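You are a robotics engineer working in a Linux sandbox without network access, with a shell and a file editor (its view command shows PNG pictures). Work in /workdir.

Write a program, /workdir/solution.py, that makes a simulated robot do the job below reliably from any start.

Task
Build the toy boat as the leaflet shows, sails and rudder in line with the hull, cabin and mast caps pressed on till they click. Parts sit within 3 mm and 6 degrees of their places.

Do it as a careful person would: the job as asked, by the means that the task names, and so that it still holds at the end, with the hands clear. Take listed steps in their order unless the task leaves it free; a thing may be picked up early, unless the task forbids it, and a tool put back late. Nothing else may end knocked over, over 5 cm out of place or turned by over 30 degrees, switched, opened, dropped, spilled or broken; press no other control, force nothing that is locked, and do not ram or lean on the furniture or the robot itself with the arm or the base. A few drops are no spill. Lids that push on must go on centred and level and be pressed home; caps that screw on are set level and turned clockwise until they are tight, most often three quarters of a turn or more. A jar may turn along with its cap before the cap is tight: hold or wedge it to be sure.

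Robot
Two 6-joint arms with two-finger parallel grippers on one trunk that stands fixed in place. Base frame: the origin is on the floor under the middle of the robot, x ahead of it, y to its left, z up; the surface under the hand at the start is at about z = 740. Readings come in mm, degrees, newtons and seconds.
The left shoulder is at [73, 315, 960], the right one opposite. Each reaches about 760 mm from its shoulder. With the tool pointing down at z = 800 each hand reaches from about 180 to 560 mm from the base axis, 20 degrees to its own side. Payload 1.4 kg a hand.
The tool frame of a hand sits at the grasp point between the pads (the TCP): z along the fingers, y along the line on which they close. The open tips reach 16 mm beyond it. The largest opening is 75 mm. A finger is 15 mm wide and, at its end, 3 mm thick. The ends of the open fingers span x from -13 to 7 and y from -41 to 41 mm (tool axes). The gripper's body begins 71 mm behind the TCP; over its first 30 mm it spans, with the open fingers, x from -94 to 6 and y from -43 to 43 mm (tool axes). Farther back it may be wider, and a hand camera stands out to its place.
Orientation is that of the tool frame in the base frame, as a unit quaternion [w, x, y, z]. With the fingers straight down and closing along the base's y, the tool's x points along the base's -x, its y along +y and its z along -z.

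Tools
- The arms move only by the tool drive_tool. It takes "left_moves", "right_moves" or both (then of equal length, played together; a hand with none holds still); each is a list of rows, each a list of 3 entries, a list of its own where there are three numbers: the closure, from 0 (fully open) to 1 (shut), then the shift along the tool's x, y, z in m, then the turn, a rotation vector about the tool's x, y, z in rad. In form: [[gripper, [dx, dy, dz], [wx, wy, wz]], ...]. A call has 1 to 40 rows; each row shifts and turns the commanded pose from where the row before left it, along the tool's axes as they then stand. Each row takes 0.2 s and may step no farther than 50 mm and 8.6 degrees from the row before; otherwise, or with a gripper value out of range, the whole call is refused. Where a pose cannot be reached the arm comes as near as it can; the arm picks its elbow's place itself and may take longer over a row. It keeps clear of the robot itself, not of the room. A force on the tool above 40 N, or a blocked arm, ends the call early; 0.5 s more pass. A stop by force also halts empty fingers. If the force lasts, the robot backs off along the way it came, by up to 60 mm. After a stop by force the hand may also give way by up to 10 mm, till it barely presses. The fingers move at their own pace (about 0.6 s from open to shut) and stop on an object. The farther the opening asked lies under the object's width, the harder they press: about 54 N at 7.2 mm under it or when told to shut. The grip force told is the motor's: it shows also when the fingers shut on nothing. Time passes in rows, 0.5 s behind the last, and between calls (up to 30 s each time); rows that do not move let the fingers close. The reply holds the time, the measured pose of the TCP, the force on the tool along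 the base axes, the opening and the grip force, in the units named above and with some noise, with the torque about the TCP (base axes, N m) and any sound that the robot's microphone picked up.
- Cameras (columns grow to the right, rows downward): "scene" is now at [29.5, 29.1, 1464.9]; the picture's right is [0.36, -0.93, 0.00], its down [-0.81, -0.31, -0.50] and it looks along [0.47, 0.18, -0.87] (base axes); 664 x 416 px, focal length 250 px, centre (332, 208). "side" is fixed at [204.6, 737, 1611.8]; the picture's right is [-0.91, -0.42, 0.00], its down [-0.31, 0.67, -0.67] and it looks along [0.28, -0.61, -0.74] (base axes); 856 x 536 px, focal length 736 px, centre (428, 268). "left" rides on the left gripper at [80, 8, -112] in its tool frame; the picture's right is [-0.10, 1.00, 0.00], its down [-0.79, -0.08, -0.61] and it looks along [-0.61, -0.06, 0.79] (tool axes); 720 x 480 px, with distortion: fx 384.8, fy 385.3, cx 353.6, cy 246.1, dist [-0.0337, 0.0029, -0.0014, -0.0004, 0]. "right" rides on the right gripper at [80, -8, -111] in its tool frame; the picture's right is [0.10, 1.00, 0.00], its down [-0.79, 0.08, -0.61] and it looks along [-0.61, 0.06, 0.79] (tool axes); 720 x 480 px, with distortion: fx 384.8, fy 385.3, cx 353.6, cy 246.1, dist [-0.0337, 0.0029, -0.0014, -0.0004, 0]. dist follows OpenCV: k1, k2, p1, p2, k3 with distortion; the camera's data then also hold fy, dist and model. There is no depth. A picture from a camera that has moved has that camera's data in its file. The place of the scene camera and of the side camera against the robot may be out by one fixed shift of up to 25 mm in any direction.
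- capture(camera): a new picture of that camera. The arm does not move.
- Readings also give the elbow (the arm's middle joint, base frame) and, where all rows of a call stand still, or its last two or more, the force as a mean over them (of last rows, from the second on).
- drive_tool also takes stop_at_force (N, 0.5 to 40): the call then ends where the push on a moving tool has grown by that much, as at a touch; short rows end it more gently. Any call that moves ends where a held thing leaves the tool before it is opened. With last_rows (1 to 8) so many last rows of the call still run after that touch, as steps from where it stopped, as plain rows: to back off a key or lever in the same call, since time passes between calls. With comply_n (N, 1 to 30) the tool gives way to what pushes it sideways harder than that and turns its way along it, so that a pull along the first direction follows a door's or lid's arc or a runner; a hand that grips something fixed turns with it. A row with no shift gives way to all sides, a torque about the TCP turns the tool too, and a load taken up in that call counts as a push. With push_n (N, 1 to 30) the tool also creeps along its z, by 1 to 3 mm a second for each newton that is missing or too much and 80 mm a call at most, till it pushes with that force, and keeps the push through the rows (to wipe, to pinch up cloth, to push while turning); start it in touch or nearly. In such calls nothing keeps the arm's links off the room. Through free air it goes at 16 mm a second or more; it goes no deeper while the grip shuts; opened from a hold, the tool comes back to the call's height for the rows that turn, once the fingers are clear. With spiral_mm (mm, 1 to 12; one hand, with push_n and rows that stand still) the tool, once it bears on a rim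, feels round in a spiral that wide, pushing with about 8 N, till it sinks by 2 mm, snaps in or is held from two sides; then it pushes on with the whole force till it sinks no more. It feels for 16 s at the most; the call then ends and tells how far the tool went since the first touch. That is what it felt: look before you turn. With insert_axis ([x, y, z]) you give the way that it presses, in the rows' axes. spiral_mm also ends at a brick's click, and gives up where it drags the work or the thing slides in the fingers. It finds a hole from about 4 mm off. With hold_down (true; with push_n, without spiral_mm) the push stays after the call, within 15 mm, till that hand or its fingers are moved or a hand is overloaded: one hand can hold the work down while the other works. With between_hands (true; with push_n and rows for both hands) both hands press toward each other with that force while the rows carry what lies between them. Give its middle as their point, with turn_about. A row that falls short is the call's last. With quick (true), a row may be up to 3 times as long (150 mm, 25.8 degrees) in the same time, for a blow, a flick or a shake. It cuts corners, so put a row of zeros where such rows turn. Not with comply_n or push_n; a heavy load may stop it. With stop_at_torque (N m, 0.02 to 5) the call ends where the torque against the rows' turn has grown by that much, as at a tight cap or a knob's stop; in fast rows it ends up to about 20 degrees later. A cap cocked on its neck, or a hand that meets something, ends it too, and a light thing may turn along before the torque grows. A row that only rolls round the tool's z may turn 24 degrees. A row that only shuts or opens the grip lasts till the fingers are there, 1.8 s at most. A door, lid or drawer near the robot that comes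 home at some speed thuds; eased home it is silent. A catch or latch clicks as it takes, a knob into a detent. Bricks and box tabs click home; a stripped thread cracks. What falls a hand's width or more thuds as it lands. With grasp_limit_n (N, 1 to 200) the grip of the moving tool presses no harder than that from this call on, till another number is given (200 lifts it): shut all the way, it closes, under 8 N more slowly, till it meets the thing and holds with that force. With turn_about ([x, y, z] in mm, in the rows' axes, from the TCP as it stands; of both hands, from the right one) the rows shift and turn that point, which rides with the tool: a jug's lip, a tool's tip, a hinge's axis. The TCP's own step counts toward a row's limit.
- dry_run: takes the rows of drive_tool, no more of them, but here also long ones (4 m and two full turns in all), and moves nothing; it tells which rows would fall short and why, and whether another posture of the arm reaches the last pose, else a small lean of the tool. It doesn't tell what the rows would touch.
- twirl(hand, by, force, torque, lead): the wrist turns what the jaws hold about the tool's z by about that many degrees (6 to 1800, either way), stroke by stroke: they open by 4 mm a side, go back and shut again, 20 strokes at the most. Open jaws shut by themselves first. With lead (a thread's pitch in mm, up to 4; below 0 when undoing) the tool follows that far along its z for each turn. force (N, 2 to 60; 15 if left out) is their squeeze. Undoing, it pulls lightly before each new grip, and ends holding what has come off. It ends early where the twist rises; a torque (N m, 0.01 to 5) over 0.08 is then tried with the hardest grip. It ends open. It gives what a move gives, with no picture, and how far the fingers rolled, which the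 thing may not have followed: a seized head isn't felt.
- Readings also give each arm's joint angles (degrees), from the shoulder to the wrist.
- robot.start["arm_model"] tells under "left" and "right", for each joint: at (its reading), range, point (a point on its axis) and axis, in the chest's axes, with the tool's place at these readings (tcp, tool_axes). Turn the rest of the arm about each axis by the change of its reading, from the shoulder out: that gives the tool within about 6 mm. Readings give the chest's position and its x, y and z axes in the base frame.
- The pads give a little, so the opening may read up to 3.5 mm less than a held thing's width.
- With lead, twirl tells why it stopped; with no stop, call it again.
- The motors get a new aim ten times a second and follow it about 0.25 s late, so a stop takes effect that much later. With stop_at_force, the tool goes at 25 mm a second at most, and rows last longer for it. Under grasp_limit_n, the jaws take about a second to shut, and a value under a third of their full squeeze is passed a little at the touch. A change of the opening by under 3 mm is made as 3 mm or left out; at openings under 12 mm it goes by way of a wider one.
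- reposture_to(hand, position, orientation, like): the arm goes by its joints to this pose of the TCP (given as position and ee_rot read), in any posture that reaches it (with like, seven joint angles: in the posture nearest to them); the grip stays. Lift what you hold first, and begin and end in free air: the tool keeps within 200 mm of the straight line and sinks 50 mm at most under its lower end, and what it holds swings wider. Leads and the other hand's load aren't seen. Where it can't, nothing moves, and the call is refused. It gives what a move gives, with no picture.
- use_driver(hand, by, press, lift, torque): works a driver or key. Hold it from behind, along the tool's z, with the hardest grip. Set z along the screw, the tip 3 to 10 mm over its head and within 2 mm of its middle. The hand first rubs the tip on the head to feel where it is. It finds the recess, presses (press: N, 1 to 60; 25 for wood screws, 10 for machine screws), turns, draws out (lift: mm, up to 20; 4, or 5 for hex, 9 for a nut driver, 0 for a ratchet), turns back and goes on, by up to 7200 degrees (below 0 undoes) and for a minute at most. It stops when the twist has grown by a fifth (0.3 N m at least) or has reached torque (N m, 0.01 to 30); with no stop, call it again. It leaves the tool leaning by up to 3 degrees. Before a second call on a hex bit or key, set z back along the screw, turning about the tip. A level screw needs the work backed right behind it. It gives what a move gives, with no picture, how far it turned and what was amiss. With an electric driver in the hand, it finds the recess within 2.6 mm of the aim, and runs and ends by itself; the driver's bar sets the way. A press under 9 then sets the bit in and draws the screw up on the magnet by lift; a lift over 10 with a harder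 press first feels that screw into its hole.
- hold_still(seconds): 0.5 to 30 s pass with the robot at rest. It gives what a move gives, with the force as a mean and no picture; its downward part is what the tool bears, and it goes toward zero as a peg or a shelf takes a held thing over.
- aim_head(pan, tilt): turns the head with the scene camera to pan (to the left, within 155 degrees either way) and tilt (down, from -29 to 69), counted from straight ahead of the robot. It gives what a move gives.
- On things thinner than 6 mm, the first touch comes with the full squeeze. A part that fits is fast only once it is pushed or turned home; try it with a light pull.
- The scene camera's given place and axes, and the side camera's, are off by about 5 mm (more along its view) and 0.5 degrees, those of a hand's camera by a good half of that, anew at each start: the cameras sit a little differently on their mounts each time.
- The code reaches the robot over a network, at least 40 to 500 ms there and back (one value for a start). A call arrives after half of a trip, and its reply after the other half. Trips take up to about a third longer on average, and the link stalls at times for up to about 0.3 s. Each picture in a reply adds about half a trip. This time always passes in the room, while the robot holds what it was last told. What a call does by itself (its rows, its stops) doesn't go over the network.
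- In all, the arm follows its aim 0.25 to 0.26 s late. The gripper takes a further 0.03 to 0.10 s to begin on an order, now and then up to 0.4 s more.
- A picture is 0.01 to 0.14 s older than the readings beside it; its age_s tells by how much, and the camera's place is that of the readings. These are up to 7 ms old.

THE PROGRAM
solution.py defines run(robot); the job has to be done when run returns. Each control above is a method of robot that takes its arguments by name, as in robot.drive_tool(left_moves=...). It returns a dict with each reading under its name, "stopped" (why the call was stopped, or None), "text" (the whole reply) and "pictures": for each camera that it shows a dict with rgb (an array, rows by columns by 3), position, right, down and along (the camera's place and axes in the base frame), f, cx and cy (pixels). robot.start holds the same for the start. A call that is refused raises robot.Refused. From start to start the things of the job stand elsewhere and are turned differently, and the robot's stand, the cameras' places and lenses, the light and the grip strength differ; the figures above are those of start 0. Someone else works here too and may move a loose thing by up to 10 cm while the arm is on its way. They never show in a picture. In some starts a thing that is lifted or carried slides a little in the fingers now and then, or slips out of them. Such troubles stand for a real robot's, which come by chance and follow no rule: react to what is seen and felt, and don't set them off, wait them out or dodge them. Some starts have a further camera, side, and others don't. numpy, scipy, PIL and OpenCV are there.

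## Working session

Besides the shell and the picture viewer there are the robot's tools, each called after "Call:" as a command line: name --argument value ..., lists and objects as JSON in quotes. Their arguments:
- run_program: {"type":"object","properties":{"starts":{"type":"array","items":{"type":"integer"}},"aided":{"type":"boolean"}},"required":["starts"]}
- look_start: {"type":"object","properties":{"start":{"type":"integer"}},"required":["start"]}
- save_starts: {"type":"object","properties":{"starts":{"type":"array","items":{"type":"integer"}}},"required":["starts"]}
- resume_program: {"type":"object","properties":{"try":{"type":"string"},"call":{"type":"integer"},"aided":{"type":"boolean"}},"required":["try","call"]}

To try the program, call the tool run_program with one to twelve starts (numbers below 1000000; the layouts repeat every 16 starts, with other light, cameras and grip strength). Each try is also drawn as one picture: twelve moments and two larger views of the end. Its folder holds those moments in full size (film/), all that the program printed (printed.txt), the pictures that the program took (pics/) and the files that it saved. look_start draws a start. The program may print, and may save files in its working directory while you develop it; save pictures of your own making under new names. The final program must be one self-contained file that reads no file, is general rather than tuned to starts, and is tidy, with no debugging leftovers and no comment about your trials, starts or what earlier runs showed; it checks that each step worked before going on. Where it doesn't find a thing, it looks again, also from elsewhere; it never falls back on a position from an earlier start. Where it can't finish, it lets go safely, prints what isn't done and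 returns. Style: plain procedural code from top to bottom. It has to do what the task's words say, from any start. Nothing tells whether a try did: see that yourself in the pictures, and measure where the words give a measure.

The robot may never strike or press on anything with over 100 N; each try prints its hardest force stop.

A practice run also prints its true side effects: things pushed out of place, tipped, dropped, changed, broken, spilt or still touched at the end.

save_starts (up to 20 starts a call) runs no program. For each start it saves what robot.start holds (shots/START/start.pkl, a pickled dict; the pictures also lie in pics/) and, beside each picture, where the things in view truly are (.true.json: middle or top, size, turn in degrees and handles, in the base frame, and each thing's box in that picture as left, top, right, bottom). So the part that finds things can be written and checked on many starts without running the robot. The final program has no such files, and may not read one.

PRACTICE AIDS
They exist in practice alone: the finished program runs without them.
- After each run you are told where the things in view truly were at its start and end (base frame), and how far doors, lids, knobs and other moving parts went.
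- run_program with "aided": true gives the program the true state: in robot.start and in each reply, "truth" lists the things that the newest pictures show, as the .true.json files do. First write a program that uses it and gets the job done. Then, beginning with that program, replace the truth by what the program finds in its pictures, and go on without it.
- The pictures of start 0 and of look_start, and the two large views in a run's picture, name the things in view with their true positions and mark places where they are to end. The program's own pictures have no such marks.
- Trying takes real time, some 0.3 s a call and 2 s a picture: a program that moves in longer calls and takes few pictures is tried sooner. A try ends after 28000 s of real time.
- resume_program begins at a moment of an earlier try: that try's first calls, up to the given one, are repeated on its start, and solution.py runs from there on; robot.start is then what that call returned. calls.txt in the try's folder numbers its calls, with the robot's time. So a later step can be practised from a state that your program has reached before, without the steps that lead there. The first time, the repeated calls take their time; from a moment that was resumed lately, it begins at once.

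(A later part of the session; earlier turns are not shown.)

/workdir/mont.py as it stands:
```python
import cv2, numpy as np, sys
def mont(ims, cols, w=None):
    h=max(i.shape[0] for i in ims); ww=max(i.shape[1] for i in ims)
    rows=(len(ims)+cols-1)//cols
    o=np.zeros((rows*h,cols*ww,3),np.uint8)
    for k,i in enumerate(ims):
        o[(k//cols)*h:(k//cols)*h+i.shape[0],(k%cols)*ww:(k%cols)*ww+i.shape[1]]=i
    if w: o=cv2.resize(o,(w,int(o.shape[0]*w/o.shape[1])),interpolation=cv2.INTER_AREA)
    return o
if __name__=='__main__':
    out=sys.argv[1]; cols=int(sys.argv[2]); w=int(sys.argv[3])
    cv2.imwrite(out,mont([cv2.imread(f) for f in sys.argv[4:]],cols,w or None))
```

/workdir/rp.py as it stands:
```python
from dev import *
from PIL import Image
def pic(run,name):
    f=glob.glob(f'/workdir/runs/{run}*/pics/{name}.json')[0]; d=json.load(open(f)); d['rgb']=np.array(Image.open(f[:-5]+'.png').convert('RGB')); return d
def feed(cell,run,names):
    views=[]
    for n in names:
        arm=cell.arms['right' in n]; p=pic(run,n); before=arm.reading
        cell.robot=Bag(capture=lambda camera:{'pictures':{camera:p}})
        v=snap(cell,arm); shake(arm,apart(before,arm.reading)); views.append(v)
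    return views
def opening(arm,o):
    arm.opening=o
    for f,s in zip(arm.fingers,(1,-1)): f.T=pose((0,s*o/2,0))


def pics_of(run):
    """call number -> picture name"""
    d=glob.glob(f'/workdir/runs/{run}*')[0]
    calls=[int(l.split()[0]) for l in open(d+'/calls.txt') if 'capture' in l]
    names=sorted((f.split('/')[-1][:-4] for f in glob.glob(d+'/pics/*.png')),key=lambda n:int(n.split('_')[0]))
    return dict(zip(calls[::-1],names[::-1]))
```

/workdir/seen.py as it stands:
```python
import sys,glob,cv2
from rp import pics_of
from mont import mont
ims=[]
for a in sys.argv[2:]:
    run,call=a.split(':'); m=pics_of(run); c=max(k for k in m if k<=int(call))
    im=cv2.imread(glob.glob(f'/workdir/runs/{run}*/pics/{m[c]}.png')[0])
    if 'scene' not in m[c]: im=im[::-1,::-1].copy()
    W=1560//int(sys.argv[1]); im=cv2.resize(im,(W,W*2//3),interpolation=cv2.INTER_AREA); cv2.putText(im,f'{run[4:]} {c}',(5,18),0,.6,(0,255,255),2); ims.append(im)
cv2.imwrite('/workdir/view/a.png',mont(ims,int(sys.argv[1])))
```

```bash
cd /workdir && cat src/f_*.py
```

```text
# ---------------------------------------------------------------- looking

TABLE_AREA = np.array([[225.0, -680.0], [715.0, 700.0]])


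def make_view(picture, eye, camera):
    """A picture with its camera's data, its colours scaled so that the table is a plain grey of 1."""
    view = Bag(rgb=picture["rgb"].astype(np.float32), fx=picture["f"], fy=picture.get("fy", picture["f"]),
               cx=picture["cx"], cy=picture["cy"], dist=np.array(picture.get("dist", [0] * 5), float), eye=eye, maps={},
               arms=None)
    pixels = project(view, grid(range(260, 720, 15), range(-560, 600, 15), [TABLE]))
    colours = sample(view.rgb, pixels)[inside(view, pixels)]
    grey = colours[(colours.min(1) > 0.75 * colours.max(1)) & (colours.min(1) > 65)]
    if len(grey) > 30:
        camera.balance = np.median(grey, 0)
    view.rgb /= camera.balance
    return view


def snap(cell, arm):
    picture = cell.robot.capture(camera=arm.name)["pictures"][arm.name]
    set_reading(arm, arm.skew @ camera_pose(picture) @ inv(arm.mount))
    return make_view(picture, arm.eye, arm)


def snap_scene(cell):
    picture = cell.robot.capture(camera="scene")["pictures"]["scene"]
    cell.head.eye.T = camera_pose(picture)
    return make_view(picture, loosen(cell.head.eye, 3, 0.4), cell.head)


def family(cell, thing):
    """A thing and all that sits on it."""
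    return [t for t in cell.things if thing in lineage(t)]


def unsettle(cell, base, mm):
    """A thing on the table may have shifted by about so much, and the rigging on it may have swayed."""
    stir(base, (mm, mm, 0), (0, 0, mm / 2))
    for part in family(cell, base):
        if part.home is not None and part.parent:
            stir(part, 0, (0, 0, mm / 2) if part.period else (mm / 6, mm / 6, 0))


def in_sight(cell, view):
    """All that may show in a picture."""
    arms = view.arms or [body for arm in cell.arms for body in arm.hand + arm.limbs * (view.eye is not arm.eye)]
    return [t for t in cell.things if t.known] + arms


def reaches_for(view, bodies):
    """How far to search for edges, round by round, given how well the bodies' places are known."""
    pixels = max(np.linalg.norm(doubt(body, view.eye) * np.r_[1, 1, 1, np.full(3, size_of(body) / 70)]) * view.fx
                 / np.linalg.norm(world(body)[:3, 3] - world(view.eye)[:3, 3]) for body in bodies)
    return [reach for reach in (20, 14, 10) if reach < 2.2 * pixels] + [6, 4, 2]


def size_of(body):
    return max(np.linalg.norm(s.v, axis=1).max() for s in body.shape)


def upright(T):
    return T[2, 2] > 0.9


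def on_table(thing, T, mm, degrees):
    """Note that a thing rests about here on the table."""
    thing.parent, thing.T, thing.known = None, T, True
    lying = 1 - upright(T)
    loosen(thing, (mm, mm, 0.2 + lying), (0.1 + 2 * lying, 0.1 + 2 * lying, degrees), pose(middle(thing), T[:3, :3].T))


def middle(thing):
    corners = np.vstack([s.v for s in thing.shape])
    return (corners.min(0) + corners.max(0)) / 2


def resting(thing, turn):
    """The pose, over the point of the table under its middle, of a thing that rests there turned in this way."""
    T = pose(R=rot(turn)) @ pose(-middle(thing) * np.any(turn))
    return pose(-apply(T, np.vstack([s.v for s in thing.shape]))[:, 2].min() * UP) @ T


def sweep(cell, view, thing, area, rest):
    """Poses within an area of the table at which a thing, resting in this way, matches the colours."""
    bodies, was = family(cell, thing), (thing.parent, thing.T)
    thing.parent, thing.T = None, rest
    corners = np.vstack([apply(world(b), s.v) for b in bodies for s in b.shape])
    level, radius = TABLE + min(0.7 * corners[:, 2].max(), 40), np.linalg.norm(corners, axis=1).max()
    step = np.clip(radius / 14, 2.0, 6.0)
    pad = int(1.5 * radius / step) + 4
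    xs, ys = (np.arange(area[0, i] - pad * step, area[1, i] + pad * step, step) for i in (0, 1))
    cells = grid(xs, ys, [level])
    pixels, p = project(view, cells), apply(inv(world(view.eye)), cells)
    rays, seen = p[:, :2] / np.maximum(p[:, 2:], 1), inside(view, pixels) & (p[:, 2] > 20)
    hidden = cast(view, [b for b in in_sight(cell, view) if b not in bodies and b.name != "limb"], rays[seen])[0]
    seen[seen] = hidden > p[seen, 2] - 12
    paints = {PAINT[s.paint] for b in bodies for s in b.shape} - {PAINT["dark"]}
    maps = {k: (sample(likeness(view, k), pixels) * seen).reshape(len(xs), -1) for k in paints}
    rays, seen, found = rays.reshape(len(xs), -1, 2), seen.reshape(len(xs), -1), []
    tiles = [np.array_split(np.arange(pad, len(a) - pad), 1 + int((len(a) - 2 * pad) * step / 260)) for a in (xs, ys)]
    yaws = range(0, max(thing.period, 1) if abs(rest[2, 2]) > 0.9 else 360, 10 if radius > 60 else 15)
    for rows, columns in ((r, c) for r in tiles[0] for c in tiles[1]):
        window = np.s_[rows[0] - pad:rows[-1] + pad + 1, columns[0] - pad:columns[-1] + pad + 1]
        if not any(m[window].max() > 0.4 for m in maps.values()):
            continue
        i, j = rows[len(rows) // 2], columns[len(columns) // 2]
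        for yaw in yaws:
            thing.T = placed(xs[i], ys[j], TABLE, yaw) @ rest
            paint = cast(view, bodies, rays[i - pad:i + pad + 1, j - pad:j + pad + 1].reshape(-1, 2))[1].reshape(2 * pad + 1, -1)
            score = 0
            for k in paints:
                mask = (paint == k).astype(np.uint8)
                ring = cv2.dilate(mask, np.ones((7, 7), np.uint8)) * (paint == 0)
                if mask.any():
                    kernel = (mask - ring * min(mask.sum() / max(ring.sum(), 1), 2.0)) / (paint > 0).sum()
                    score = score + cv2.matchTemplate(maps[k][window], kernel.astype(np.float32), cv2.TM_CCORR)
            if np.ndim(score):
                peaks = (score == cv2.dilate(score, np.ones((7, 7), np.uint8))) & (score > 0.15)
                found += [(score[a, b], placed(xs[rows[a]], ys[columns[b]], TABLE, yaw) @ rest) for a, b in np.argwhere(peaks)]
    thing.parent, thing.T = was
    best = []
    for score, T in sorted(found, key=lambda entry: -entry[0]):
        if len(best) < 4 and score > 0.6 * (best[0][0] if best else 0) and all(apart(T, other) > 50 for _, other in best):
            best.append((score, T))
    return best


def has_room(cell, thing):
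    """Whether a part, where it is thought to be, stays out of all other things."""
    points = apply(world(thing), np.vstack([skin(thing.shape, 10), middle(thing)]))
    others = [t for t in cell.things if t.known and t is not thing]
    return thing in (cell.hull, cell.block) or gaps(points[None], 0, others).min() > -5


def seek(cell, view, thing, area=TABLE_AREA, rests=(pose(),)):
    """Search a picture for a thing that rests on the table in one of these ways. Returns whether it was found."""
    bodies, memory, best = family(cell, thing), remember(), None
    for body in bodies:
        body.known = True
    shown = in_sight(cell, view)
    for score, T in [entry for rest in rests for entry in sweep(cell, view, thing, area, rest)]:
        on_table(thing, T, 40, 8)
        large = size_of(thing) * view.fx > 25 * np.linalg.norm((T - world(view.eye))[:3, 3])
        lines = fit([(view, bodies, shown)], (10, 6, 4, 3, 2) if large else (5, 3, 2, 2))
        good, share = support(lines, bodies)
        note("seek", thing, score, good, share, view, lines)
        merit, share = share + score + 0.15 * upright(T), max(share, support(lines, [thing])[1] - 0.1)
        if good >= 12 and share > 0.72 and merit > (best[0] if best else 0) and has_room(cell, thing):
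            best = merit, remember()
        recall(memory)
    if best:
        recall(best[1])
    for body in bodies:
        body.known = best is not None
    return best is not None


def match(cell, views, things):
    """Fit these things, with all that sits on them, in all the pictures at once."""
    bodies = [body for thing in things for body in family(cell, thing) if body.known]
    lines = fit([(view, bodies, in_sight(cell, view)) for view in views],
                max((reaches_for(view, bodies) for view in views), key=len))
    note("look", views, lines, bodies)
    return lines


def belied(lines, thing):
    """Whether the pictures show that a thing is not where it is thought to be."""
    expected = sum(o.weight.sum() for o in lines if o.body is thing)
    return expected >= 12 and support(lines, [thing])[1] < (0.5 if thing.parent or not upright(thing.T) else 0.66)


def belied_once(lines, thing):
    """Whether any one of the pictures shows so."""
    return any(belied([o], thing) for o in lines)


def regain(cell, views, thing):
    """Find how a thing has slid and swung between the fingers. Most likely it has sunk a little."""
    slides = grid(span(15, 3), [0], span(24, 3), [0], span(60, 4), [0])
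    moves, tool_axes, memory = thing.pivot @ twist(slides) @ inv(thing.pivot), thing.T @ thing.pivot, remember()
    unlikely = 0.004 * np.linalg.norm(slides + np.r_[7 * world(thing.parent)[2, :3], 0, 0, 0], axis=1)
    score, guesses = -unlikely, []
    for view in views:
        T = inv(world(view.eye)) @ world(thing)
        score = score + rate(view, [thing], in_sight(cell, view), T @ moves @ inv(T), 2.0)
    for i in (unlikely.argmin() if k == 0 else score.argmax() for k in range(7)):
        score[np.linalg.norm(slides - slides[i], axis=1) < 9] = -np.inf
        thing.T = thing.T @ moves[i]
        loosen(thing, (3, 0.5, 3), (2.5, 4, 3.5), inv(thing.T) @ tool_axes)
        guess = remember()
        guesses.append((support(match(cell, views, [thing]), [thing])[1] - unlikely[i], guess))
        note("guess", slides[i, ::2], "%.2f" % guesses[-1][0])
        recall(memory)
    recall(max(guesses, key=lambda entry: entry[0])[1])


def study(cell, views, things):
    """Fit things on the table or in a hand, and find anew those that have moved. Returns the outlines."""
    memory, amiss = remember(), []
    for mm in (0, 4):  # the second time with allowance for a jump in the joints' play
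        for view in views:
            stir(view.eye.parent, mm, mm / 4)
            for thing in (thing for thing in amiss if not thing.parent):
                shift_roughly(view, thing, in_sight(cell, view), 13)
        lines = match(cell, views, things)
        amiss = [thing for thing in things if (belied_once if thing.parent else belied)(lines, thing)]
        swayed = [mast for mast in cell.masts if mast.parent is cell.hull and belied_once(lines, family(cell, mast)[-1])]
        if not amiss + swayed:
            return lines
        recall(memory)
        if all(thing.parent for thing in amiss):
            break
    for mast in swayed:
        mast.T = placed(*mast.T[:3, 3], yaw_of(mast.T))
        loosen(mast, 0.3, (2.2, 2.2, 0))
    for thing in amiss:
        was = thing.T
        if thing.parent:
            regain(cell, views, thing)
            continue
        if not any(seek(cell, view, thing, was[:2, 3] + [[-130], [130]], thing.rests) for view in views):
            raise Trouble(f"the {thing.name} is not where it was")
        turn = yaw_of(inv(was) @ thing.T)
        if upright(was) and upright(thing.T):
            thing.T = thing.T @ spun(wrap(turn, thing.period or 0.01) - turn)
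        if apart(thing.T, was) > 16:
            raise Trouble(f"the {thing.name} has been moved")
    return match(cell, views, things)


def look(cell, arms, things):
    return study(cell, [snap(cell, arm) for arm in arms], things)


def seen_on(cell, arms, thing, base, poses):
    """Whether these arms' cameras show a thing at one of these poses on another thing. If so, it is noted there."""
    views, memory, was = [snap(cell, arm) for arm in arms], remember(), (thing.parent, thing.known)
    thing.parent, thing.known, scores = base, True, []
    for thing.T in poses:
        scores.append(sum(rate(view, [thing], in_sight(cell, view), pose()[None], total=True)[0] for view in views))
    thing.T, play = poses[np.argmax(scores)], 0.4 if base.parent else 1.2
    loosen(thing, (play, play, 1.5), (play, play, 4 * bool(thing.period)), pose(middle(thing) * UP * bool(base.parent)))
    lines = study(cell, views, [root_of(base)])
    (good, share), (vane, vane_share) = support(lines, [thing]), support(lines, [thing], beyond=12)
    note("seen on", thing.name, base.name, good, "%.2f" % share, "%d/%.2f" % (vane, vane_share), len(poses))
    if good >= 12 and share > 0.6 and (thing.period != 360 or vane >= 12 and vane_share > 0.5):
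        return True
    recall(memory)
    thing.parent, thing.known = was
    return False


def look_round(cell, spot, **wishes):
    """Take one arm after the other to places from which it sees a spot, and name it there."""
    for swing in (0, 50, -50):
        for arm in sorted(cell.arms, key=lambda a: np.linalg.norm(spot - a.stand[:3, 3])):
            travel(cell, other(cell, arm), PARKED)
            if go_look(cell, arm, spot, heading=bearing(arm, spot) + swing, **wishes):
                yield arm
                break


def seen_in_rack(cell, mast):
    """Whether a mast is seen in its hole in the block, where a jolt may have left it leaning and riding high."""
    leans, mouth = grid([0], [0], range(0, 24, 4), span(27, 1.5), span(27, 1.5), [0]), pose((0, 0, 26))
    moves, score, arms = mouth @ pose(R=rot(leans[:, 3:])) @ pose(leans[:, :3]) @ inv(mouth), 0, []
    for arm in look_round(cell, apply(world(cell.block) @ mast.home, (0, 0, 100))):
        view, arms, straight = snap(cell, arm), [arm], frame(mast.home, cell.block, mast.shape)
        unsettle(cell, cell.block, 3)
        study(cell, [view], [cell.block])
        T = inv(world(view.eye)) @ world(straight)
        score = score + rate(view, [straight], in_sight(cell, view) + [straight], T @ moves @ inv(T))
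    note("leans", leans[np.argmax(score)], np.max(score))
    return arms and seen_on(cell, arms, mast, cell.block, [mast.home @ moves[score.argmax()]])


def lose(thing):
    """Note that a thing is no longer where it was thought to be."""
    thing.parent, thing.T, thing.known = None, world(thing), False


def sight_landmarks(cell, arm, marks):
    """Learn the camera's mount from the open fingers, and the arm's errors from known things. Returns the view."""
    view = snap(cell, arm)
    shown = in_sight(cell, view)
    fit([(view, arm.fingers, shown)], (20, 14, 10, 6, 4, 2) if doubt(arm.eye, arm.tool).max() > 1 else (4, 2))
    memory = remember()
    for degrees in (min(12.0, 1 + 3 * doubt(arm.eye)[3:].max()), 12.0):
        turn_roughly(view, marks, shown, degrees)
        lines = fit([(view, marks, shown)], (20, 14, 10, 6, 4, 2))
        note("look", [view], lines, marks)
        good, share = support(lines, marks)
        if good > 80 and share > 0.6:
            return view
        recall(memory)
    return None


def survey(cell):
    """Find all things of the job, and learn by them how far the arms' readings are out."""
    left, right = cell.arms
    for arm in cell.arms:
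        arm.closure = 0.0
        travel(cell, arm, PARKED)
    for pan, tilt in ((10, 56), (28, 52), (-15, 58), (5, 46)):
        cell.robot.aim_head(pan=pan, tilt=tilt)
        view = snap_scene(cell)
        if all([thing.known or seek(cell, view, thing) for thing in (cell.block, cell.hull)]):
            break
    else:
        raise Trouble("the hull or the rigging block is not to be seen")
    marks = [cell.hull] + family(cell, cell.block)
    loose = [cell.cabin, cell.ring, cell.ballast] + cell.caps
    for arm, spots in ((left, [cell.block, cell.hull, cell.hull]), (right, [cell.hull] * 3)):
        for thing, swing, pitch in zip(spots, (0, 45, -45), (20, 5, 25)):
            spot = world(thing)[:3, 3] + 40 * UP
            go_look(cell, arm, spot, distances=(330, 400, 470, 560), lowest=985, heading=bearing(arm, spot) + swing, pitch=pitch)
            view = sight_landmarks(cell, arm, marks)
            for part in loose if view else ():
                if not part.known:
                    seek(cell, view, part)
        travel(cell, arm, PARKED)


def bearing(arm, spot):
    return np.degrees(np.arctan2(*(spot - arm.stand[:3, 3])[1::-1]))


def pictures_of(cell, thing, spot):
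    """Pictures of a spot from up to three sides, which stay valid when the arms move on."""
    views = []
    for eye, arm in zip(cell.eyes, look_round(cell, spot, distances=size_of(thing) + np.array([200, 250, 320]))):
        view, memory = snap(cell, arm), remember()
        marks = [t for t in (cell.hull, cell.block) if t.known and t is not thing and t.parent is None]
        if marks and support(match(cell, [view], marks), marks)[1] < 0.6:
            recall(memory)
        view.arms = [frame(world(body), None, body.shape, body.name) for body in in_sight(cell, view) if body not in cell.things]
        eye.T, view.eye = world(arm.eye), loosen(eye, 3, 0.4)
        views.append(view)
    return views


def traces(cell, view, paints, points):
    """For each paint, how well each of these points in space goes with a picture; middling where that can't show it."""
    h, w = view.rgb.shape[:2]
    depth, expected, _ = cast(view, in_sight(cell, view), to_plane(view, grid(range(0, h, 2), range(0, w, 2))[:, ::-1] + 0.5))
    depth, expected = (a.reshape(h // 2, -1).repeat(2, 0).repeat(2, 1) for a in (np.minimum(depth, 9999), expected))
    tone = tones(cv2.GaussianBlur(view.rgb, (0, 0), 0.8))
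    picture = Bag(maps={"tone": tone, "plain": np.minimum(unlike(tone, expected), unlike(tone, PAINT["table"]))})
    pixels = project(view, points)
    shown = inside(view, pixels) & (sample(depth.astype(np.float32), pixels) > apply(inv(world(view.eye)), points)[:, 2] - 4)
    return np.array([np.where(shown, sample(cv2.dilate(likeness(picture, k), np.ones((3, 3))), pixels), 0.35) for k in paints])


def attitudes(cell, views, thing, spot):
    """Poses near a spot, in any attitude, at which a thing's colours agree with all the pictures."""
    skins = [(PAINT[s.paint], skin([s], size_of(thing) / 9)) for s in thing.shape if s.paint != "dark"]
    paints, kinds = np.unique(np.concatenate([np.full(len(p), k) for k, p in skins]), return_inverse=True)
    points = 0.9 * (np.vstack([p for _, p in skins]) - middle(thing))
    corner, size = np.r_[spot[:2] - 165, TABLE], np.array([111, 111, 40])
    cells = corner + 3 * grid(*map(range, size))
    fitness = np.exp(np.mean([np.log(traces(cell, view, paints, cells) + 0.04) for view in views], 0))
    chance = np.random.default_rng(0)

    def score(T):
        index = np.round((apply(T, points) - corner) / 3).astype(int)
        within = ((index >= 0) & (index < size)).all(-1)
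        return (fitness[kinds, np.ravel_multi_index(np.moveaxis(index, -1, 0), size, mode="clip")] * within).mean(-1)

    weights = fitness.max(0) ** 10
    T = pose(cells[chance.choice(len(cells), 20000, p=weights / weights.sum())], Rotation.random(20000, chance).as_matrix())
    T = T @ pose(-chance.choice(points, len(T)))
    T = T[np.argsort(-score(T))[:300]]
    for stride in np.geomspace(1, 0.1, 30):
        moves = chance.normal(0, stride, (len(T), 10, 6)) * np.repeat([size_of(thing) / 9, 20], 3) * (np.arange(10) > 0)[:, None]
        tries = T[:, None] @ twist(moves)
        T = tries[np.arange(len(T)), score(tries).argmax(1)]
    best = []
    for one in T[np.argsort(-score(T))]:
        axes = slice(0 if thing.period == 360 else 2, 3)
        if len(best) < 10 and all(np.abs((one - two)[:3, axes]).max() > 0.4 or np.abs(one - two).max() > 15 for two in best):
            best.append(one)
    return np.array(best) @ pose(-middle(thing))


def locate(cell, thing, spot):
    """Find a thing near a spot from several sides: resting on the table, or else leaning or lying on something."""
    views, bodies = pictures_of(cell, thing, spot), family(cell, thing)

    def merit():
        lines = fit([(view, [b for b in bodies if b.known], in_sight(cell, view)) for view in views], (14, 10, 6, 4, 2))
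        good, share = support(lines, [thing])
        note("look", views, lines, bodies)
        return share * good ** 0.3 * (good >= 20 and share > 0.7 and not belied_once(lines, thing) and has_room(cell, thing))

    for view in views:
        memory = remember()
        if seek(cell, view, thing, spot[:2] + [[-130], [130]], thing.rests) and merit():
            return True
        recall(memory)
    thing.known, best = False, (0, remember())
    for T in attitudes(cell, views, thing, spot) if len(views) > 1 and thing not in (cell.hull, cell.block) else ():
        memory = remember()
        thing.T, thing.known = T, True
        loosen(thing, 4, 6, pose(middle(thing), T[:3, :3].T))
        best = max(best, (merit(), remember()), key=lambda entry: entry[0])
        note("attitude", apply(thing.T, middle(thing)), tilt_of(thing.T), yaw_of(thing.T), "%.2f" % best[0])
        recall(memory)
    recall(best[1])
    for body in bodies:
        body.known = best[0] > 0
    return thing.known


def search(cell, thing):
    """Look for a thing where it was last, then over the whole table, and then at the hull and the block."""
    last = apply(thing.T, middle(thing))
    spots = [(560, -330), (340, -330), (600, -50), (360, -20), (600, 200), (340, 200), (520, 500)]
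    spots = [last[:2]] * bool(thing.T[2, 3]) + sorted(spots, key=lambda p: np.linalg.norm(p - last[:2]))
    for number, spot in enumerate(np.c_[spots, np.full(len(spots), TABLE + 30)]):
        for arm in sorted(cell.arms, key=lambda a: np.linalg.norm(spot - a.stand[:3, 3])):
            travel(cell, other(cell, arm), PARKED)
            if go_look(cell, arm, spot, distances=(330, 400, 470, 560), lowest=985, heading=bearing(arm, spot), pitch=0):
                if seek(cell, snap(cell, arm), thing, rests=thing.rests) and locate(cell, thing, apply(thing.T, middle(thing))):
                    return
        if number == 0 and locate(cell, thing, spot):
            return
    for base, x in ((cell.hull, -110), (cell.hull, 80), (cell.block, 0)):
        if base.known and locate(cell, thing, apply(world(base), (x, 0, 30))):
            return
    raise Trouble(f"the {thing.name} is not to be seen")
```

```bash
cd /workdir && python seen.py 3 062_start616:294 062_start616:296 062_start616:302 062_start616:308 062_start616:454 062_start616:456 062_start616:460 062_start616:1444 062_start616:1448 062_start616:1451 062_start616:1453 062_start616:478; sed -n '1440,1462p' runs/062_start616/calls.txt | tr '\n' ';'; ls runs/062_start616/pics | grep png | tail -400 | sort -n | tail -12 | tr '\n' ' '
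```

```text
1440 2380.8 s capture;1441 2381.1 s dry_run;1442 2381.2 s dry_run;1443 2384.1 s drive_tool;1444 2384.2 s capture;1445 2384.4 s dry_run;1446 2384.5 s dry_run;1447 2389.9 s drive_tool;1448 2389.9 s capture;1449 2402.4 s dry_run;1450 2408.4 s drive_tool;1451 2408.4 s capture;1452 2409.5 s drive_tool;1453 2409.6 s capture;1454 2410.4 s drive_tool;1455 2411.2 s drive_tool;1456 2412.1 s drive_tool;1457 2417.5 s drive_tool;1458 2418.8 s drive_tool;1459 2420.0 s drive_tool;1460 2420.8 s drive_tool;1461 2420.9 s dry_run;1462 2426.1 s drive_tool;1482_left.png 1486_left.png 1488_left.png 1492_left.png 1499_right.png 1501_right.png 1505_right.png 1511_left.png 1515_left.png 1519_left.png 1522_left.png 1524_left.png 
```

View /workdir/view/a.png

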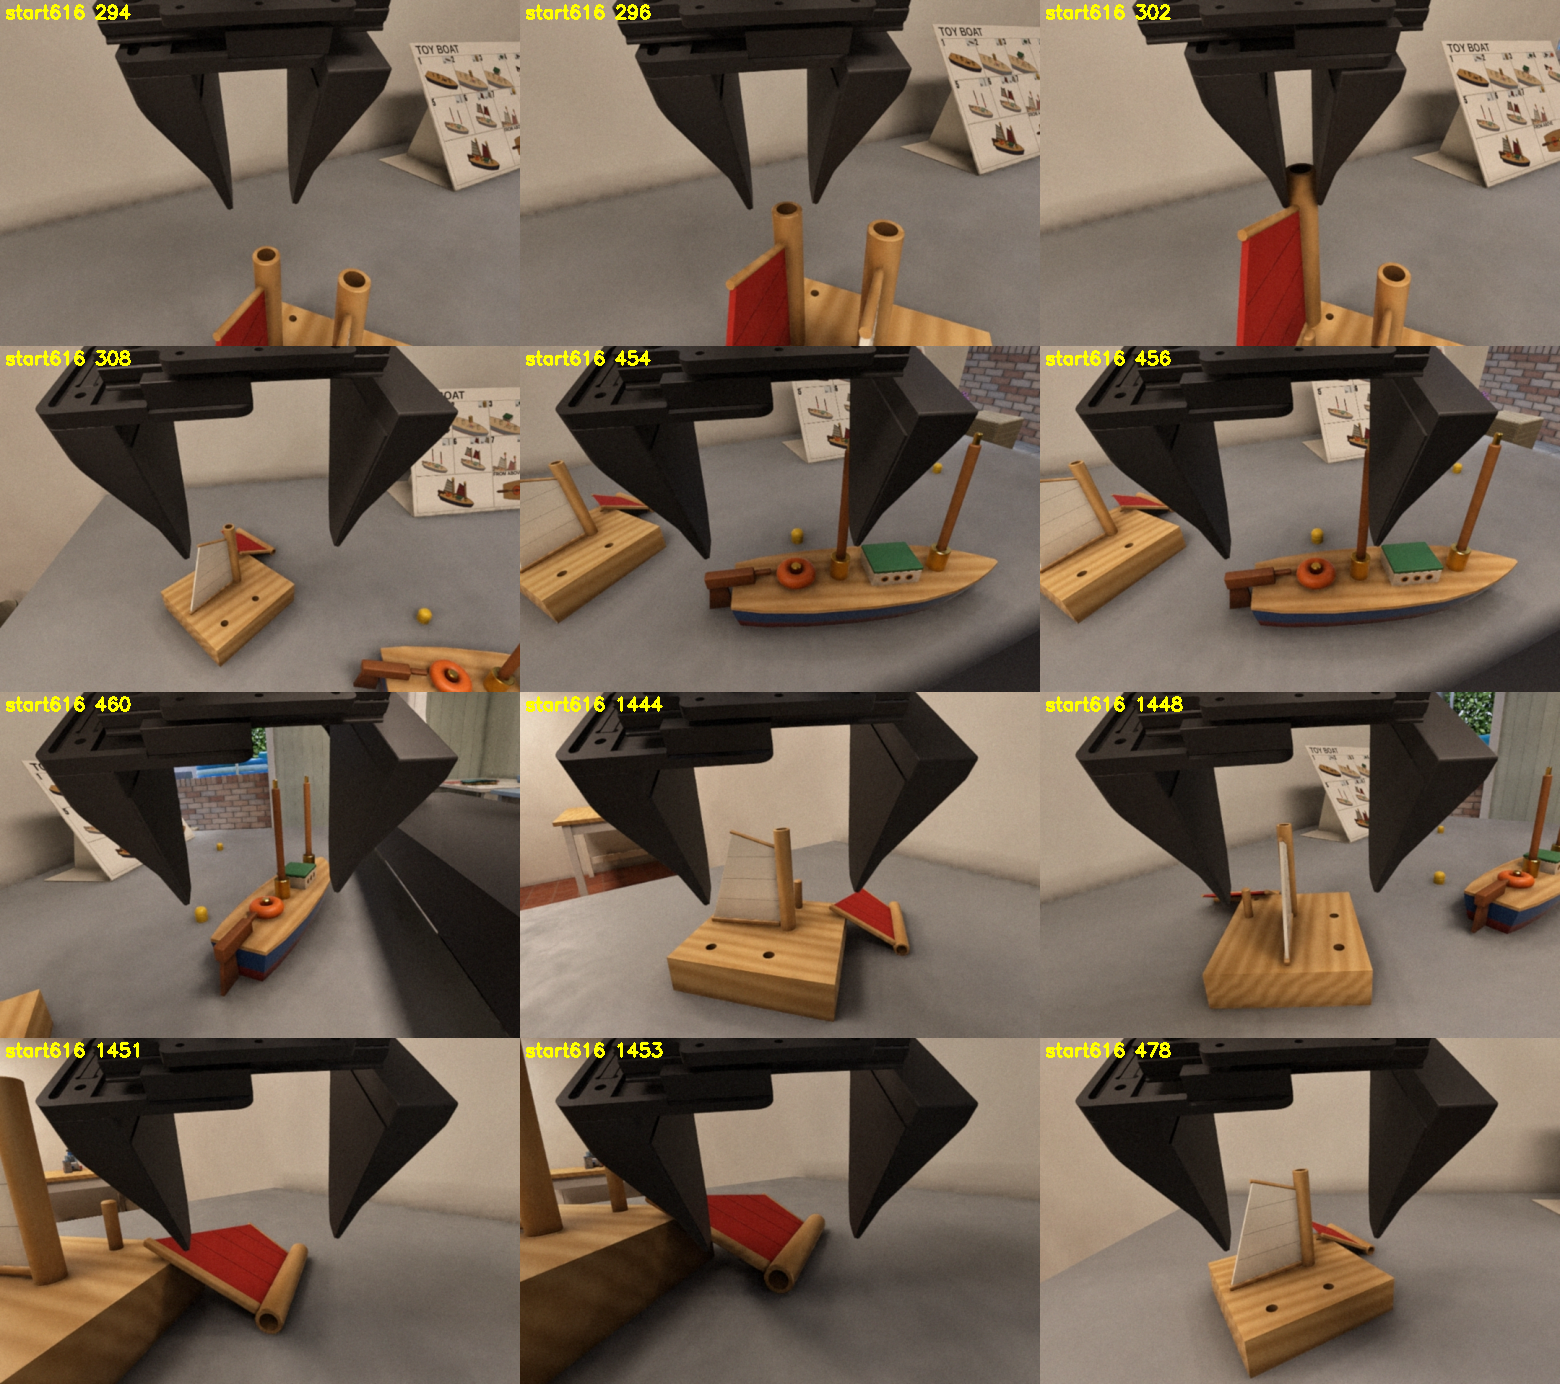

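```bash
cd /workdir && cat dev.py; cat t_cab.py | head -50; cat src/x_log.py src/x_run.py src/x_drop.py; cat build.sh
```

```text
import sys,pickle,glob,json,time
for f in sorted(glob.glob('/workdir/src/[a-h]_*.py')): exec(compile(open(f).read(),f,'exec'))
from mont import mont
np.set_printoptions(precision=2,suppress=True,linewidth=170)
def draw(v,lines,s=2,box=None,flip=False):
    im=cv2.resize(np.clip(v.rgb[:,:,::-1]*125,0,255).astype(np.uint8),None,fx=s,fy=s,interpolation=cv2.INTER_CUBIC); allp=[]
    for o in lines:
        if o.view is not v: continue
        px=project(v,apply(world(o.body),o.point)); allp.append(px)
        for k,q in enumerate(px):
            good=hasattr(o,'miss') and abs(o.miss[k])<1.2 and o.sure[k]>.12
            cv2.circle(im,tuple(np.round(((q+.5)*s-.5)*16).astype(int)),16,(0,255,0) if good else (255,0,255),-1,cv2.LINE_AA,4)
    if box is None and allp:
        a=np.vstack(allp); box=np.r_[np.maximum(a.min(0)-15,0),a.max(0)+15].astype(int)
    if box is not None: im=im[int(box[1]*s):int(box[3]*s),int(box[0]*s):int(box[2]*s)]
    return im[::-1,::-1].copy() if flip else im
def tile(ims,cols,w,h):
    o=[]
    for i in ims:
        k=min(w/i.shape[1],h/i.shape[0]); o.append(cv2.resize(i,None,fx=k,fy=k,interpolation=cv2.INTER_AREA if k<1 else cv2.INTER_LINEAR))
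    return mont(o,cols)
NAMES={'boat hull':'hull','rigging block':'rigging block','ballast weight':'ballast','life ring':'life ring','boat cabin':'cabin','mast cap':'mast cap'}
def things(s):
    seen={}
    for f in glob.glob(f'/workdir/shots/{s}/pics/*.true.json'):
        for t in json.load(open(f))['things']: seen[(t['name'],tuple(t['centre']))]=t
    return list(seen.values())
def fresh(): BELIEF.frames=[]; BELIEF.cover=np.zeros((0,0))
def shot(s):
    fresh(); d=pickle.load(open(f'/workdir/shots/{s}/start.pkl','rb'))
    return make_cell(Bag(start=d,capture=lambda camera:d))
def true_cell(s):
    cell=shot(s); todo=list(cell.things)
    for t in things(s):
        m=[x for x in todo if x.name==NAMES.get(t['name'])]
        if m: on_table(m[0],placed(*t['centre'][:2],740,t['yaw']),1,1); todo.remove(m[0])
    for t in cell.things: t.known=True
    return cell
def note(*a): pass
def state(path):
    g={}; src=open('/workdir/src/x_log.py').read(); exec(src[src.index('def load_state'):src.index('def report')].replace('COUNT[1]=n',''),globals()); return load_state(path,None)
def handview(cell,arm,im):
    return Bag(rgb=np.zeros((480,720,3)),fx=384.8,fy=385.3,cx=353.6,cy=246.1,dist=np.array([-0.0337,0.0029,-0.0014,-0.0004,0]),eye=arm.eye)
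def wire(im,v,body,col=(0,255,255),shape=None):
    for s in shape or body.shape:
        px=project(v,apply(world(body),s.v)); px=np.array([1439,959])-((px+.5)*2-.5)
        for a,b in s.edges[:,:2]: cv2.line(im,tuple(px[a].astype(int)),tuple(px[b].astype(int)),col,1,cv2.LINE_AA)
def restate(path):
    fresh(); src=open('/workdir/src/x_log.py').read(); exec(src[src.index('def load_state'):src.index('def report')].replace('COUNT[1]=n',''),globals())
    src=open('/workdir/src/x_run.py').read(); globals()['RESUME']=glob.glob(path)[0]; exec(src[:src.index('def run')],globals())
    return upgraded(Bag(dry_run=lambda **k:{'text':''}))
import glob,re,sys,numpy as np
rows=[]
for f in sorted(glob.glob('runs/0[3-5]*/log.txt')):
    on=False; seq=[]
    for l in open(f):
        if 'plan cabin' in l: on=True; seq=[]; head=l.split('plan cabin')[1].split('[')[0].split()[0]; pitch=None
        elif on and 'in hand' in l and pitch is None: pitch=l.split(']')[-1].split()[0]
        elif on and ' off [' in l:
            m=re.search(r'off \[(.*?)\] (\S+) (\S+) (\S+) (\w+)',l); a=[float(x) for x in m[1].split()]
            seq.append((a,float(m[2]),float(m[3]),float(m[4]),m[5]=='True'))
        elif on and ('result cabin' in l or 'TROUBLE' in l or ' plan ' in l):
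            on=False
            st=[s for s in seq if s[4] and s[1]>-1.6]
            ent=[s for s in seq if s[1]<-1.6]
            print(f[5:17],head[0],pitch,'n',len(seq),'stuck',len(st),'in',ent[0][:2] if ent else None,'TR' if 'TROUBLE' in l else '')
import pickle, time, os, sys
np.set_printoptions(precision=1,suppress=True,linewidth=200)
LOG=open('log.txt','w'); T0=time.time(); COUNT=[0,0]; CELL=[None]
def P(*a): print(f'[{COUNT[1]} {time.time()-T0:.0f}]',*a,file=LOG,flush=True)
def draw(v,lines,s=1):
    im=np.ascontiguousarray(np.clip(v.rgb[:,:,::-1]*125,0,255).astype(np.uint8))
    im=cv2.resize(im,None,fx=2,fy=2,interpolation=cv2.INTER_CUBIC)
    for o in lines:
        if o.view is not v: continue
        for k,q in enumerate(project(v,apply(world(o.body),o.point))):
            good=abs(o.miss[k])<1.2 and o.sure[k]>.12
            cv2.circle(im,tuple(np.round(((q+.5)*2-.5)*16).astype(int)),20,(0,255,0) if good else (255,0,255),-1,cv2.LINE_AA,4)
    return im[::-1,::-1] if v.rgb.shape[1]==720 else im
def note(kind,*a):
    if kind=='look':
        views,lines,bodies=a; COUNT[0]+=1; txt=[]
        for i,v in enumerate(views):
            cv2.imwrite(f'v{COUNT[0]:03d}_{i}.jpg',draw(v,lines))
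            mine=[o for o in lines if o.view is v]
            txt.append(' '.join('%s %d/%.2f'%(b.name.replace(' ','_'),*support(mine,[b])) for b in bodies if any(o.body is b for o in mine)))
        P(f'look v{COUNT[0]:03d}',' || '.join(txt))
    elif kind=='seek':
        t,score,good,share,v,lines=a
        if share>.5: P('seek',t.name,'%.2f %d %.2f'%(score,good,share),t.T[:3,3],round(yaw_of(t.T)))
    elif kind=='travel':
        arm,goal,way=a
        if np.abs(goal-arm.q).max()>2.5: P('travel',arm.name,len(way),goal,arm.q-goal)
    elif kind=='in hand':
        thing,arm,mm=a
        if mm>1: P('in hand',apply(NIP@thing.T,arm.way.nip),np.round(np.degrees(np.arctan2(*-thing.T[[0,2],2])),1),np.round(np.degrees(np.arcsin(thing.T[1,2])),1))
    elif kind=='TROUBLE':
        P('TROUBLE',a[0]); print('TROUBLE',COUNT[1],a[0]); save_state(a[1],'trouble')
    else: P(kind,*[np.round(x,1) if isinstance(x,(float,np.floating)) else x for x in a])
class Spy:
    def __init__(s,robot): s.robot=robot; s.start=robot.start; s.Refused=robot.Refused; s.truth={}
    def __getattr__(s,name):
        f=getattr(s.robot,name)
        def call(**k):
            r=f(**k); COUNT[1]+=1
            for t in r.get('truth',[]):
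                c=np.array(t['centre']); old=s.truth.setdefault(t['name'],[])
                if t['name'] not in ('leaflet',) and all(np.linalg.norm(c-o)>(12 if t['name']!='mast' else 6) for o in old):
                    if len(old) and not any(a.held and a.held.name.split()[-1] in t['name'] for a in CELL[0].arms): P('  truth',t['name'],c,t['yaw'],t['tilt'])
                    old.append(c)
            extra=[l for l in r.get('text','').split('\n') if not l.startswith(('left_','right_','left joints','right joints','chest','head','time_s','stops so far','every row')) and l.strip()]
            if extra and name!='capture': P('  says',' / '.join(extra)[:330])
            return r
        return call
def save_state(cell,tag):
    robot=cell.robot; cell.robot=None
    pickle.dump((plain(cell),),open(f'state_{COUNT[1]:04d}_{tag}.pkl','wb')); cell.robot=robot; P('== state',tag)
def plain(cell):
    seen={}; out=[]
    def enc(x):
        if isinstance(x,Bag):
            if id(x) not in seen:
                seen[id(x)]=len(out); d={}; out.append(d); d.update({k:enc(v) for k,v in x.__dict__.items()})
            return ('@bag',seen[id(x)])
        if isinstance(x,list): return [enc(v) for v in x]
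        if isinstance(x,tuple): return tuple(enc(v) for v in x)
        return x
    return enc([cell,BELIEF]),out,COUNT[1]
def load_state(path,robot):
    root,out,n=pickle.load(open(path,'rb'))[0]; bags=[Bag() for _ in out]
    def dec(x):
        if isinstance(x,tuple) and len(x)==2 and isinstance(x[0],str) and x[0]=='@bag': return bags[x[1]]
        if isinstance(x,list): return [dec(v) for v in x]
        if isinstance(x,tuple): return tuple(dec(v) for v in x)
        return x
    for b,d in zip(bags,out): b.__dict__.update({k:dec(v) for k,v in d.items()})
    cell,belief=dec(root); BELIEF.__dict__.update(belief.__dict__); cell.robot=robot; COUNT[1]=n
    return cell
def report(cell):
    for t in cell.things: T=world(t); P('  ',t.name,t.known,T[:3,3],round(yaw_of(T),1),round(tilt_of(T),1),doubt(t))
    for a in cell.arms: P('  ',a.name,untwist(inv(a.stand)@a.base.T),np.array([rotvec(f.T)@x for f,x in zip(a.slacks,a.axes)]),untwist(inv(a.mount)@a.eye.T),doubt(a.tool,cell.hull))
def upgraded(robot):
    new=make_cell(Bag(start=pickle.load(open('/workdir/shots/0/start.pkl','rb')))); nsteps=leaflet(new)
    cell=load_state(RESUME,robot); by={}
    for t in new.things: by.setdefault(t.name,t)
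    for a in cell.things: b=by[a.name]; a.holds,a.rests,a.shape,a.lift,a.makeshifts=b.holds,b.rests,b.shape,b.lift,b.makeshifts; a.balked=[]; a.__dict__.setdefault('fast',root_of(a) is cell.hull)
    if not hasattr(cell,'eyes'): cell.eyes=[loosen(frame(pose()),0,0) for _ in range(3)]
    for k,v in new.__dict__.items(): cell.__dict__.setdefault(k,v)
    for a in cell.steps:
        b=min((s for s in nsteps if s.part.name==a.part.name),key=lambda s:np.abs(s.seat.T-a.seat.T).max())
        a.__dict__.update({k:v for k,v in b.__dict__.items() if k not in('part','seat','mast','fast')}); a.seat.T=b.seat.T
    for a in cell.arms:
        if a.held: a.way=min(a.held.holds,key=lambda w:np.linalg.norm(w.nip-a.way.nip)+abs(w.width-a.way.width))
    return cell
def nearest_state(robot):
    def miss(p):
        cell=load_state(p,None); return sum(np.linalg.norm(a.reading[:3,3]-robot.start[a.name+'_position']) for a in cell.arms)
    best=min(RESUME.split(),key=miss); print('state',best,round(miss(best),1)); BELIEF.frames=[]; BELIEF.cover=np.zeros((0,0)); return best
def run(robot):
    global RESUME
    if RESUME: RESUME=nearest_state(robot)
    robot=Spy(robot)
    cell=upgraded(robot) if RESUME else make_cell(robot)
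    CELL[0]=cell
    if not RESUME:
        cell.steps=leaflet(cell); cell.stage=0
    else:
        back_off(cell)
        if cell.stage>2: cell.stage=2+next((i for i,s in enumerate(cell.steps) if not s.part.fast),len(cell.steps))
    steps=cell.steps; first=cell.stage
    tasks=[('survey',survey),('moor',moor)]+[(st.part.name.split()[-1],fit_part,st) for st in steps]+[('review',review),('park',park)]
    try:
        while cell.stage-first<UPTO and cell.stage<len(tasks):
            name,*task=tasks[cell.stage]; persist(cell,*task); cell.stage+=1; save_state(cell,name)
        print('DONE',cell.stage,COUNT[1])
    except Trouble as t:
        print('FAILED',name,t); P('FAILED',name,t)
        for task in (empty_hands,park): persist(cell,task,tries=2)
    finally: report(cell)
RNG=np.random.default_rng(); FATE={}
_follow=follow; _pick=pick
def pick(cell,thing,plan):
    if id(thing) not in FATE and thing is not cell.hull and not RESUME:
        FATE[id(thing)]=RNG.choice(['lift','travel',''],p=[DROP*.4,DROP*.6,1-DROP]) if any(k in thing.name for k in WHICH) else ''
    _pick(cell,thing,plan)
def follow(cell,arm,q,**options):
    fate=FATE.get(id(arm.held)); caller=sys._getframe(2).f_code.co_name
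    if fate and caller in {'lift':('pick',),'travel':('insert','shift')}[fate] and sys._getframe(1).f_code.co_name=={'lift':'slide','travel':'travel'}[fate] and len(q)>4:
        thing=arm.held; FATE[id(thing)]=''; k=int(RNG.integers(2,len(q)-1))
        rows=rows_through(arm,chain(arm,q,False)[:,-1])[:k+1]; rows+=still(arm,1)*(len(rows)<k+1)
        wide=max(0,1-(arm.way.width+4)/WIDE); rows=rows[:-2]+[[wide]+r[1:] for r in rows[-2:]]
        drive(cell,{arm:rows}); drive(cell,{arm:still(arm,2)}); at=world(thing)
        shut=arm.opening
        cell.robot.aim_head(pan=float(np.degrees(np.arctan2(at[1,3],at[0,3]))),tilt=56)
        near=[(t['centre'],t['yaw'],t['tilt']) for t in cell.robot.capture(camera='scene').get('truth',[]) if thing.name.split()[-1] in t['name'] and (thing.name!='mast' or 'cap' not in t['name'])]
        P('DROP',thing.name,fate,at[:3,3],'opening',shut,'->',sorted(near,key=lambda t:np.linalg.norm(t[0][:2]-at[:2,3]))[:1])
        return _follow(cell,arm,np.array([arm.q,arm.q]))
    return _follow(cell,arm,q,**options)
def run(robot):
    robot=Spy(robot); cell=make_cell(robot); CELL[0]=cell; cell.steps=leaflet(cell); cell.stage=0
    tasks=[('survey',survey),('moor',moor)]+[(st.part.name.split()[-1],fit_part,st) for st in cell.steps]+[('review',review),('park',park)]
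    while cell.stage<len(tasks):
        name,*task=tasks[cell.stage]
        try:
            if len(task)<2 or task[1] in cell.steps: persist(cell,*task,tries=5)
        except Trouble as t:
            print('FAILED',name,t); P('FAILED',name,t)
            if len(task)<2: break
            gone=[s.part for s in cell.steps if not s.part.known] or [task[1].part]
            try: persist(cell,empty_hands,tries=2)
            except Trouble: break
            cell.steps=[s for s in cell.steps if s.part not in gone and s.mast not in gone]
            if cell.rudder in gone: cell.rudder.parent=cell.hull; cell.rudder.known=False; cell.things.remove(cell.rudder)
        cell.stage+=1; save_state(cell,name)
    print('DONE',cell.stage,COUNT[1]); report(cell)
#!/bin/bash
# build.sh [extra files]: solution.py from the sources, with dev files behind
cd /workdir; : > solution.py
for f in src/[a-h]_*.py "$@"; do cat $f >> solution.py; printf '\n\n' >> solution.py; done
python - <<'P'
s=open('/workdir/solution.py').read().rstrip()+'\n'; open('/workdir/solution.py','w').write(s); compile(s,'solution.py','exec')
P
```

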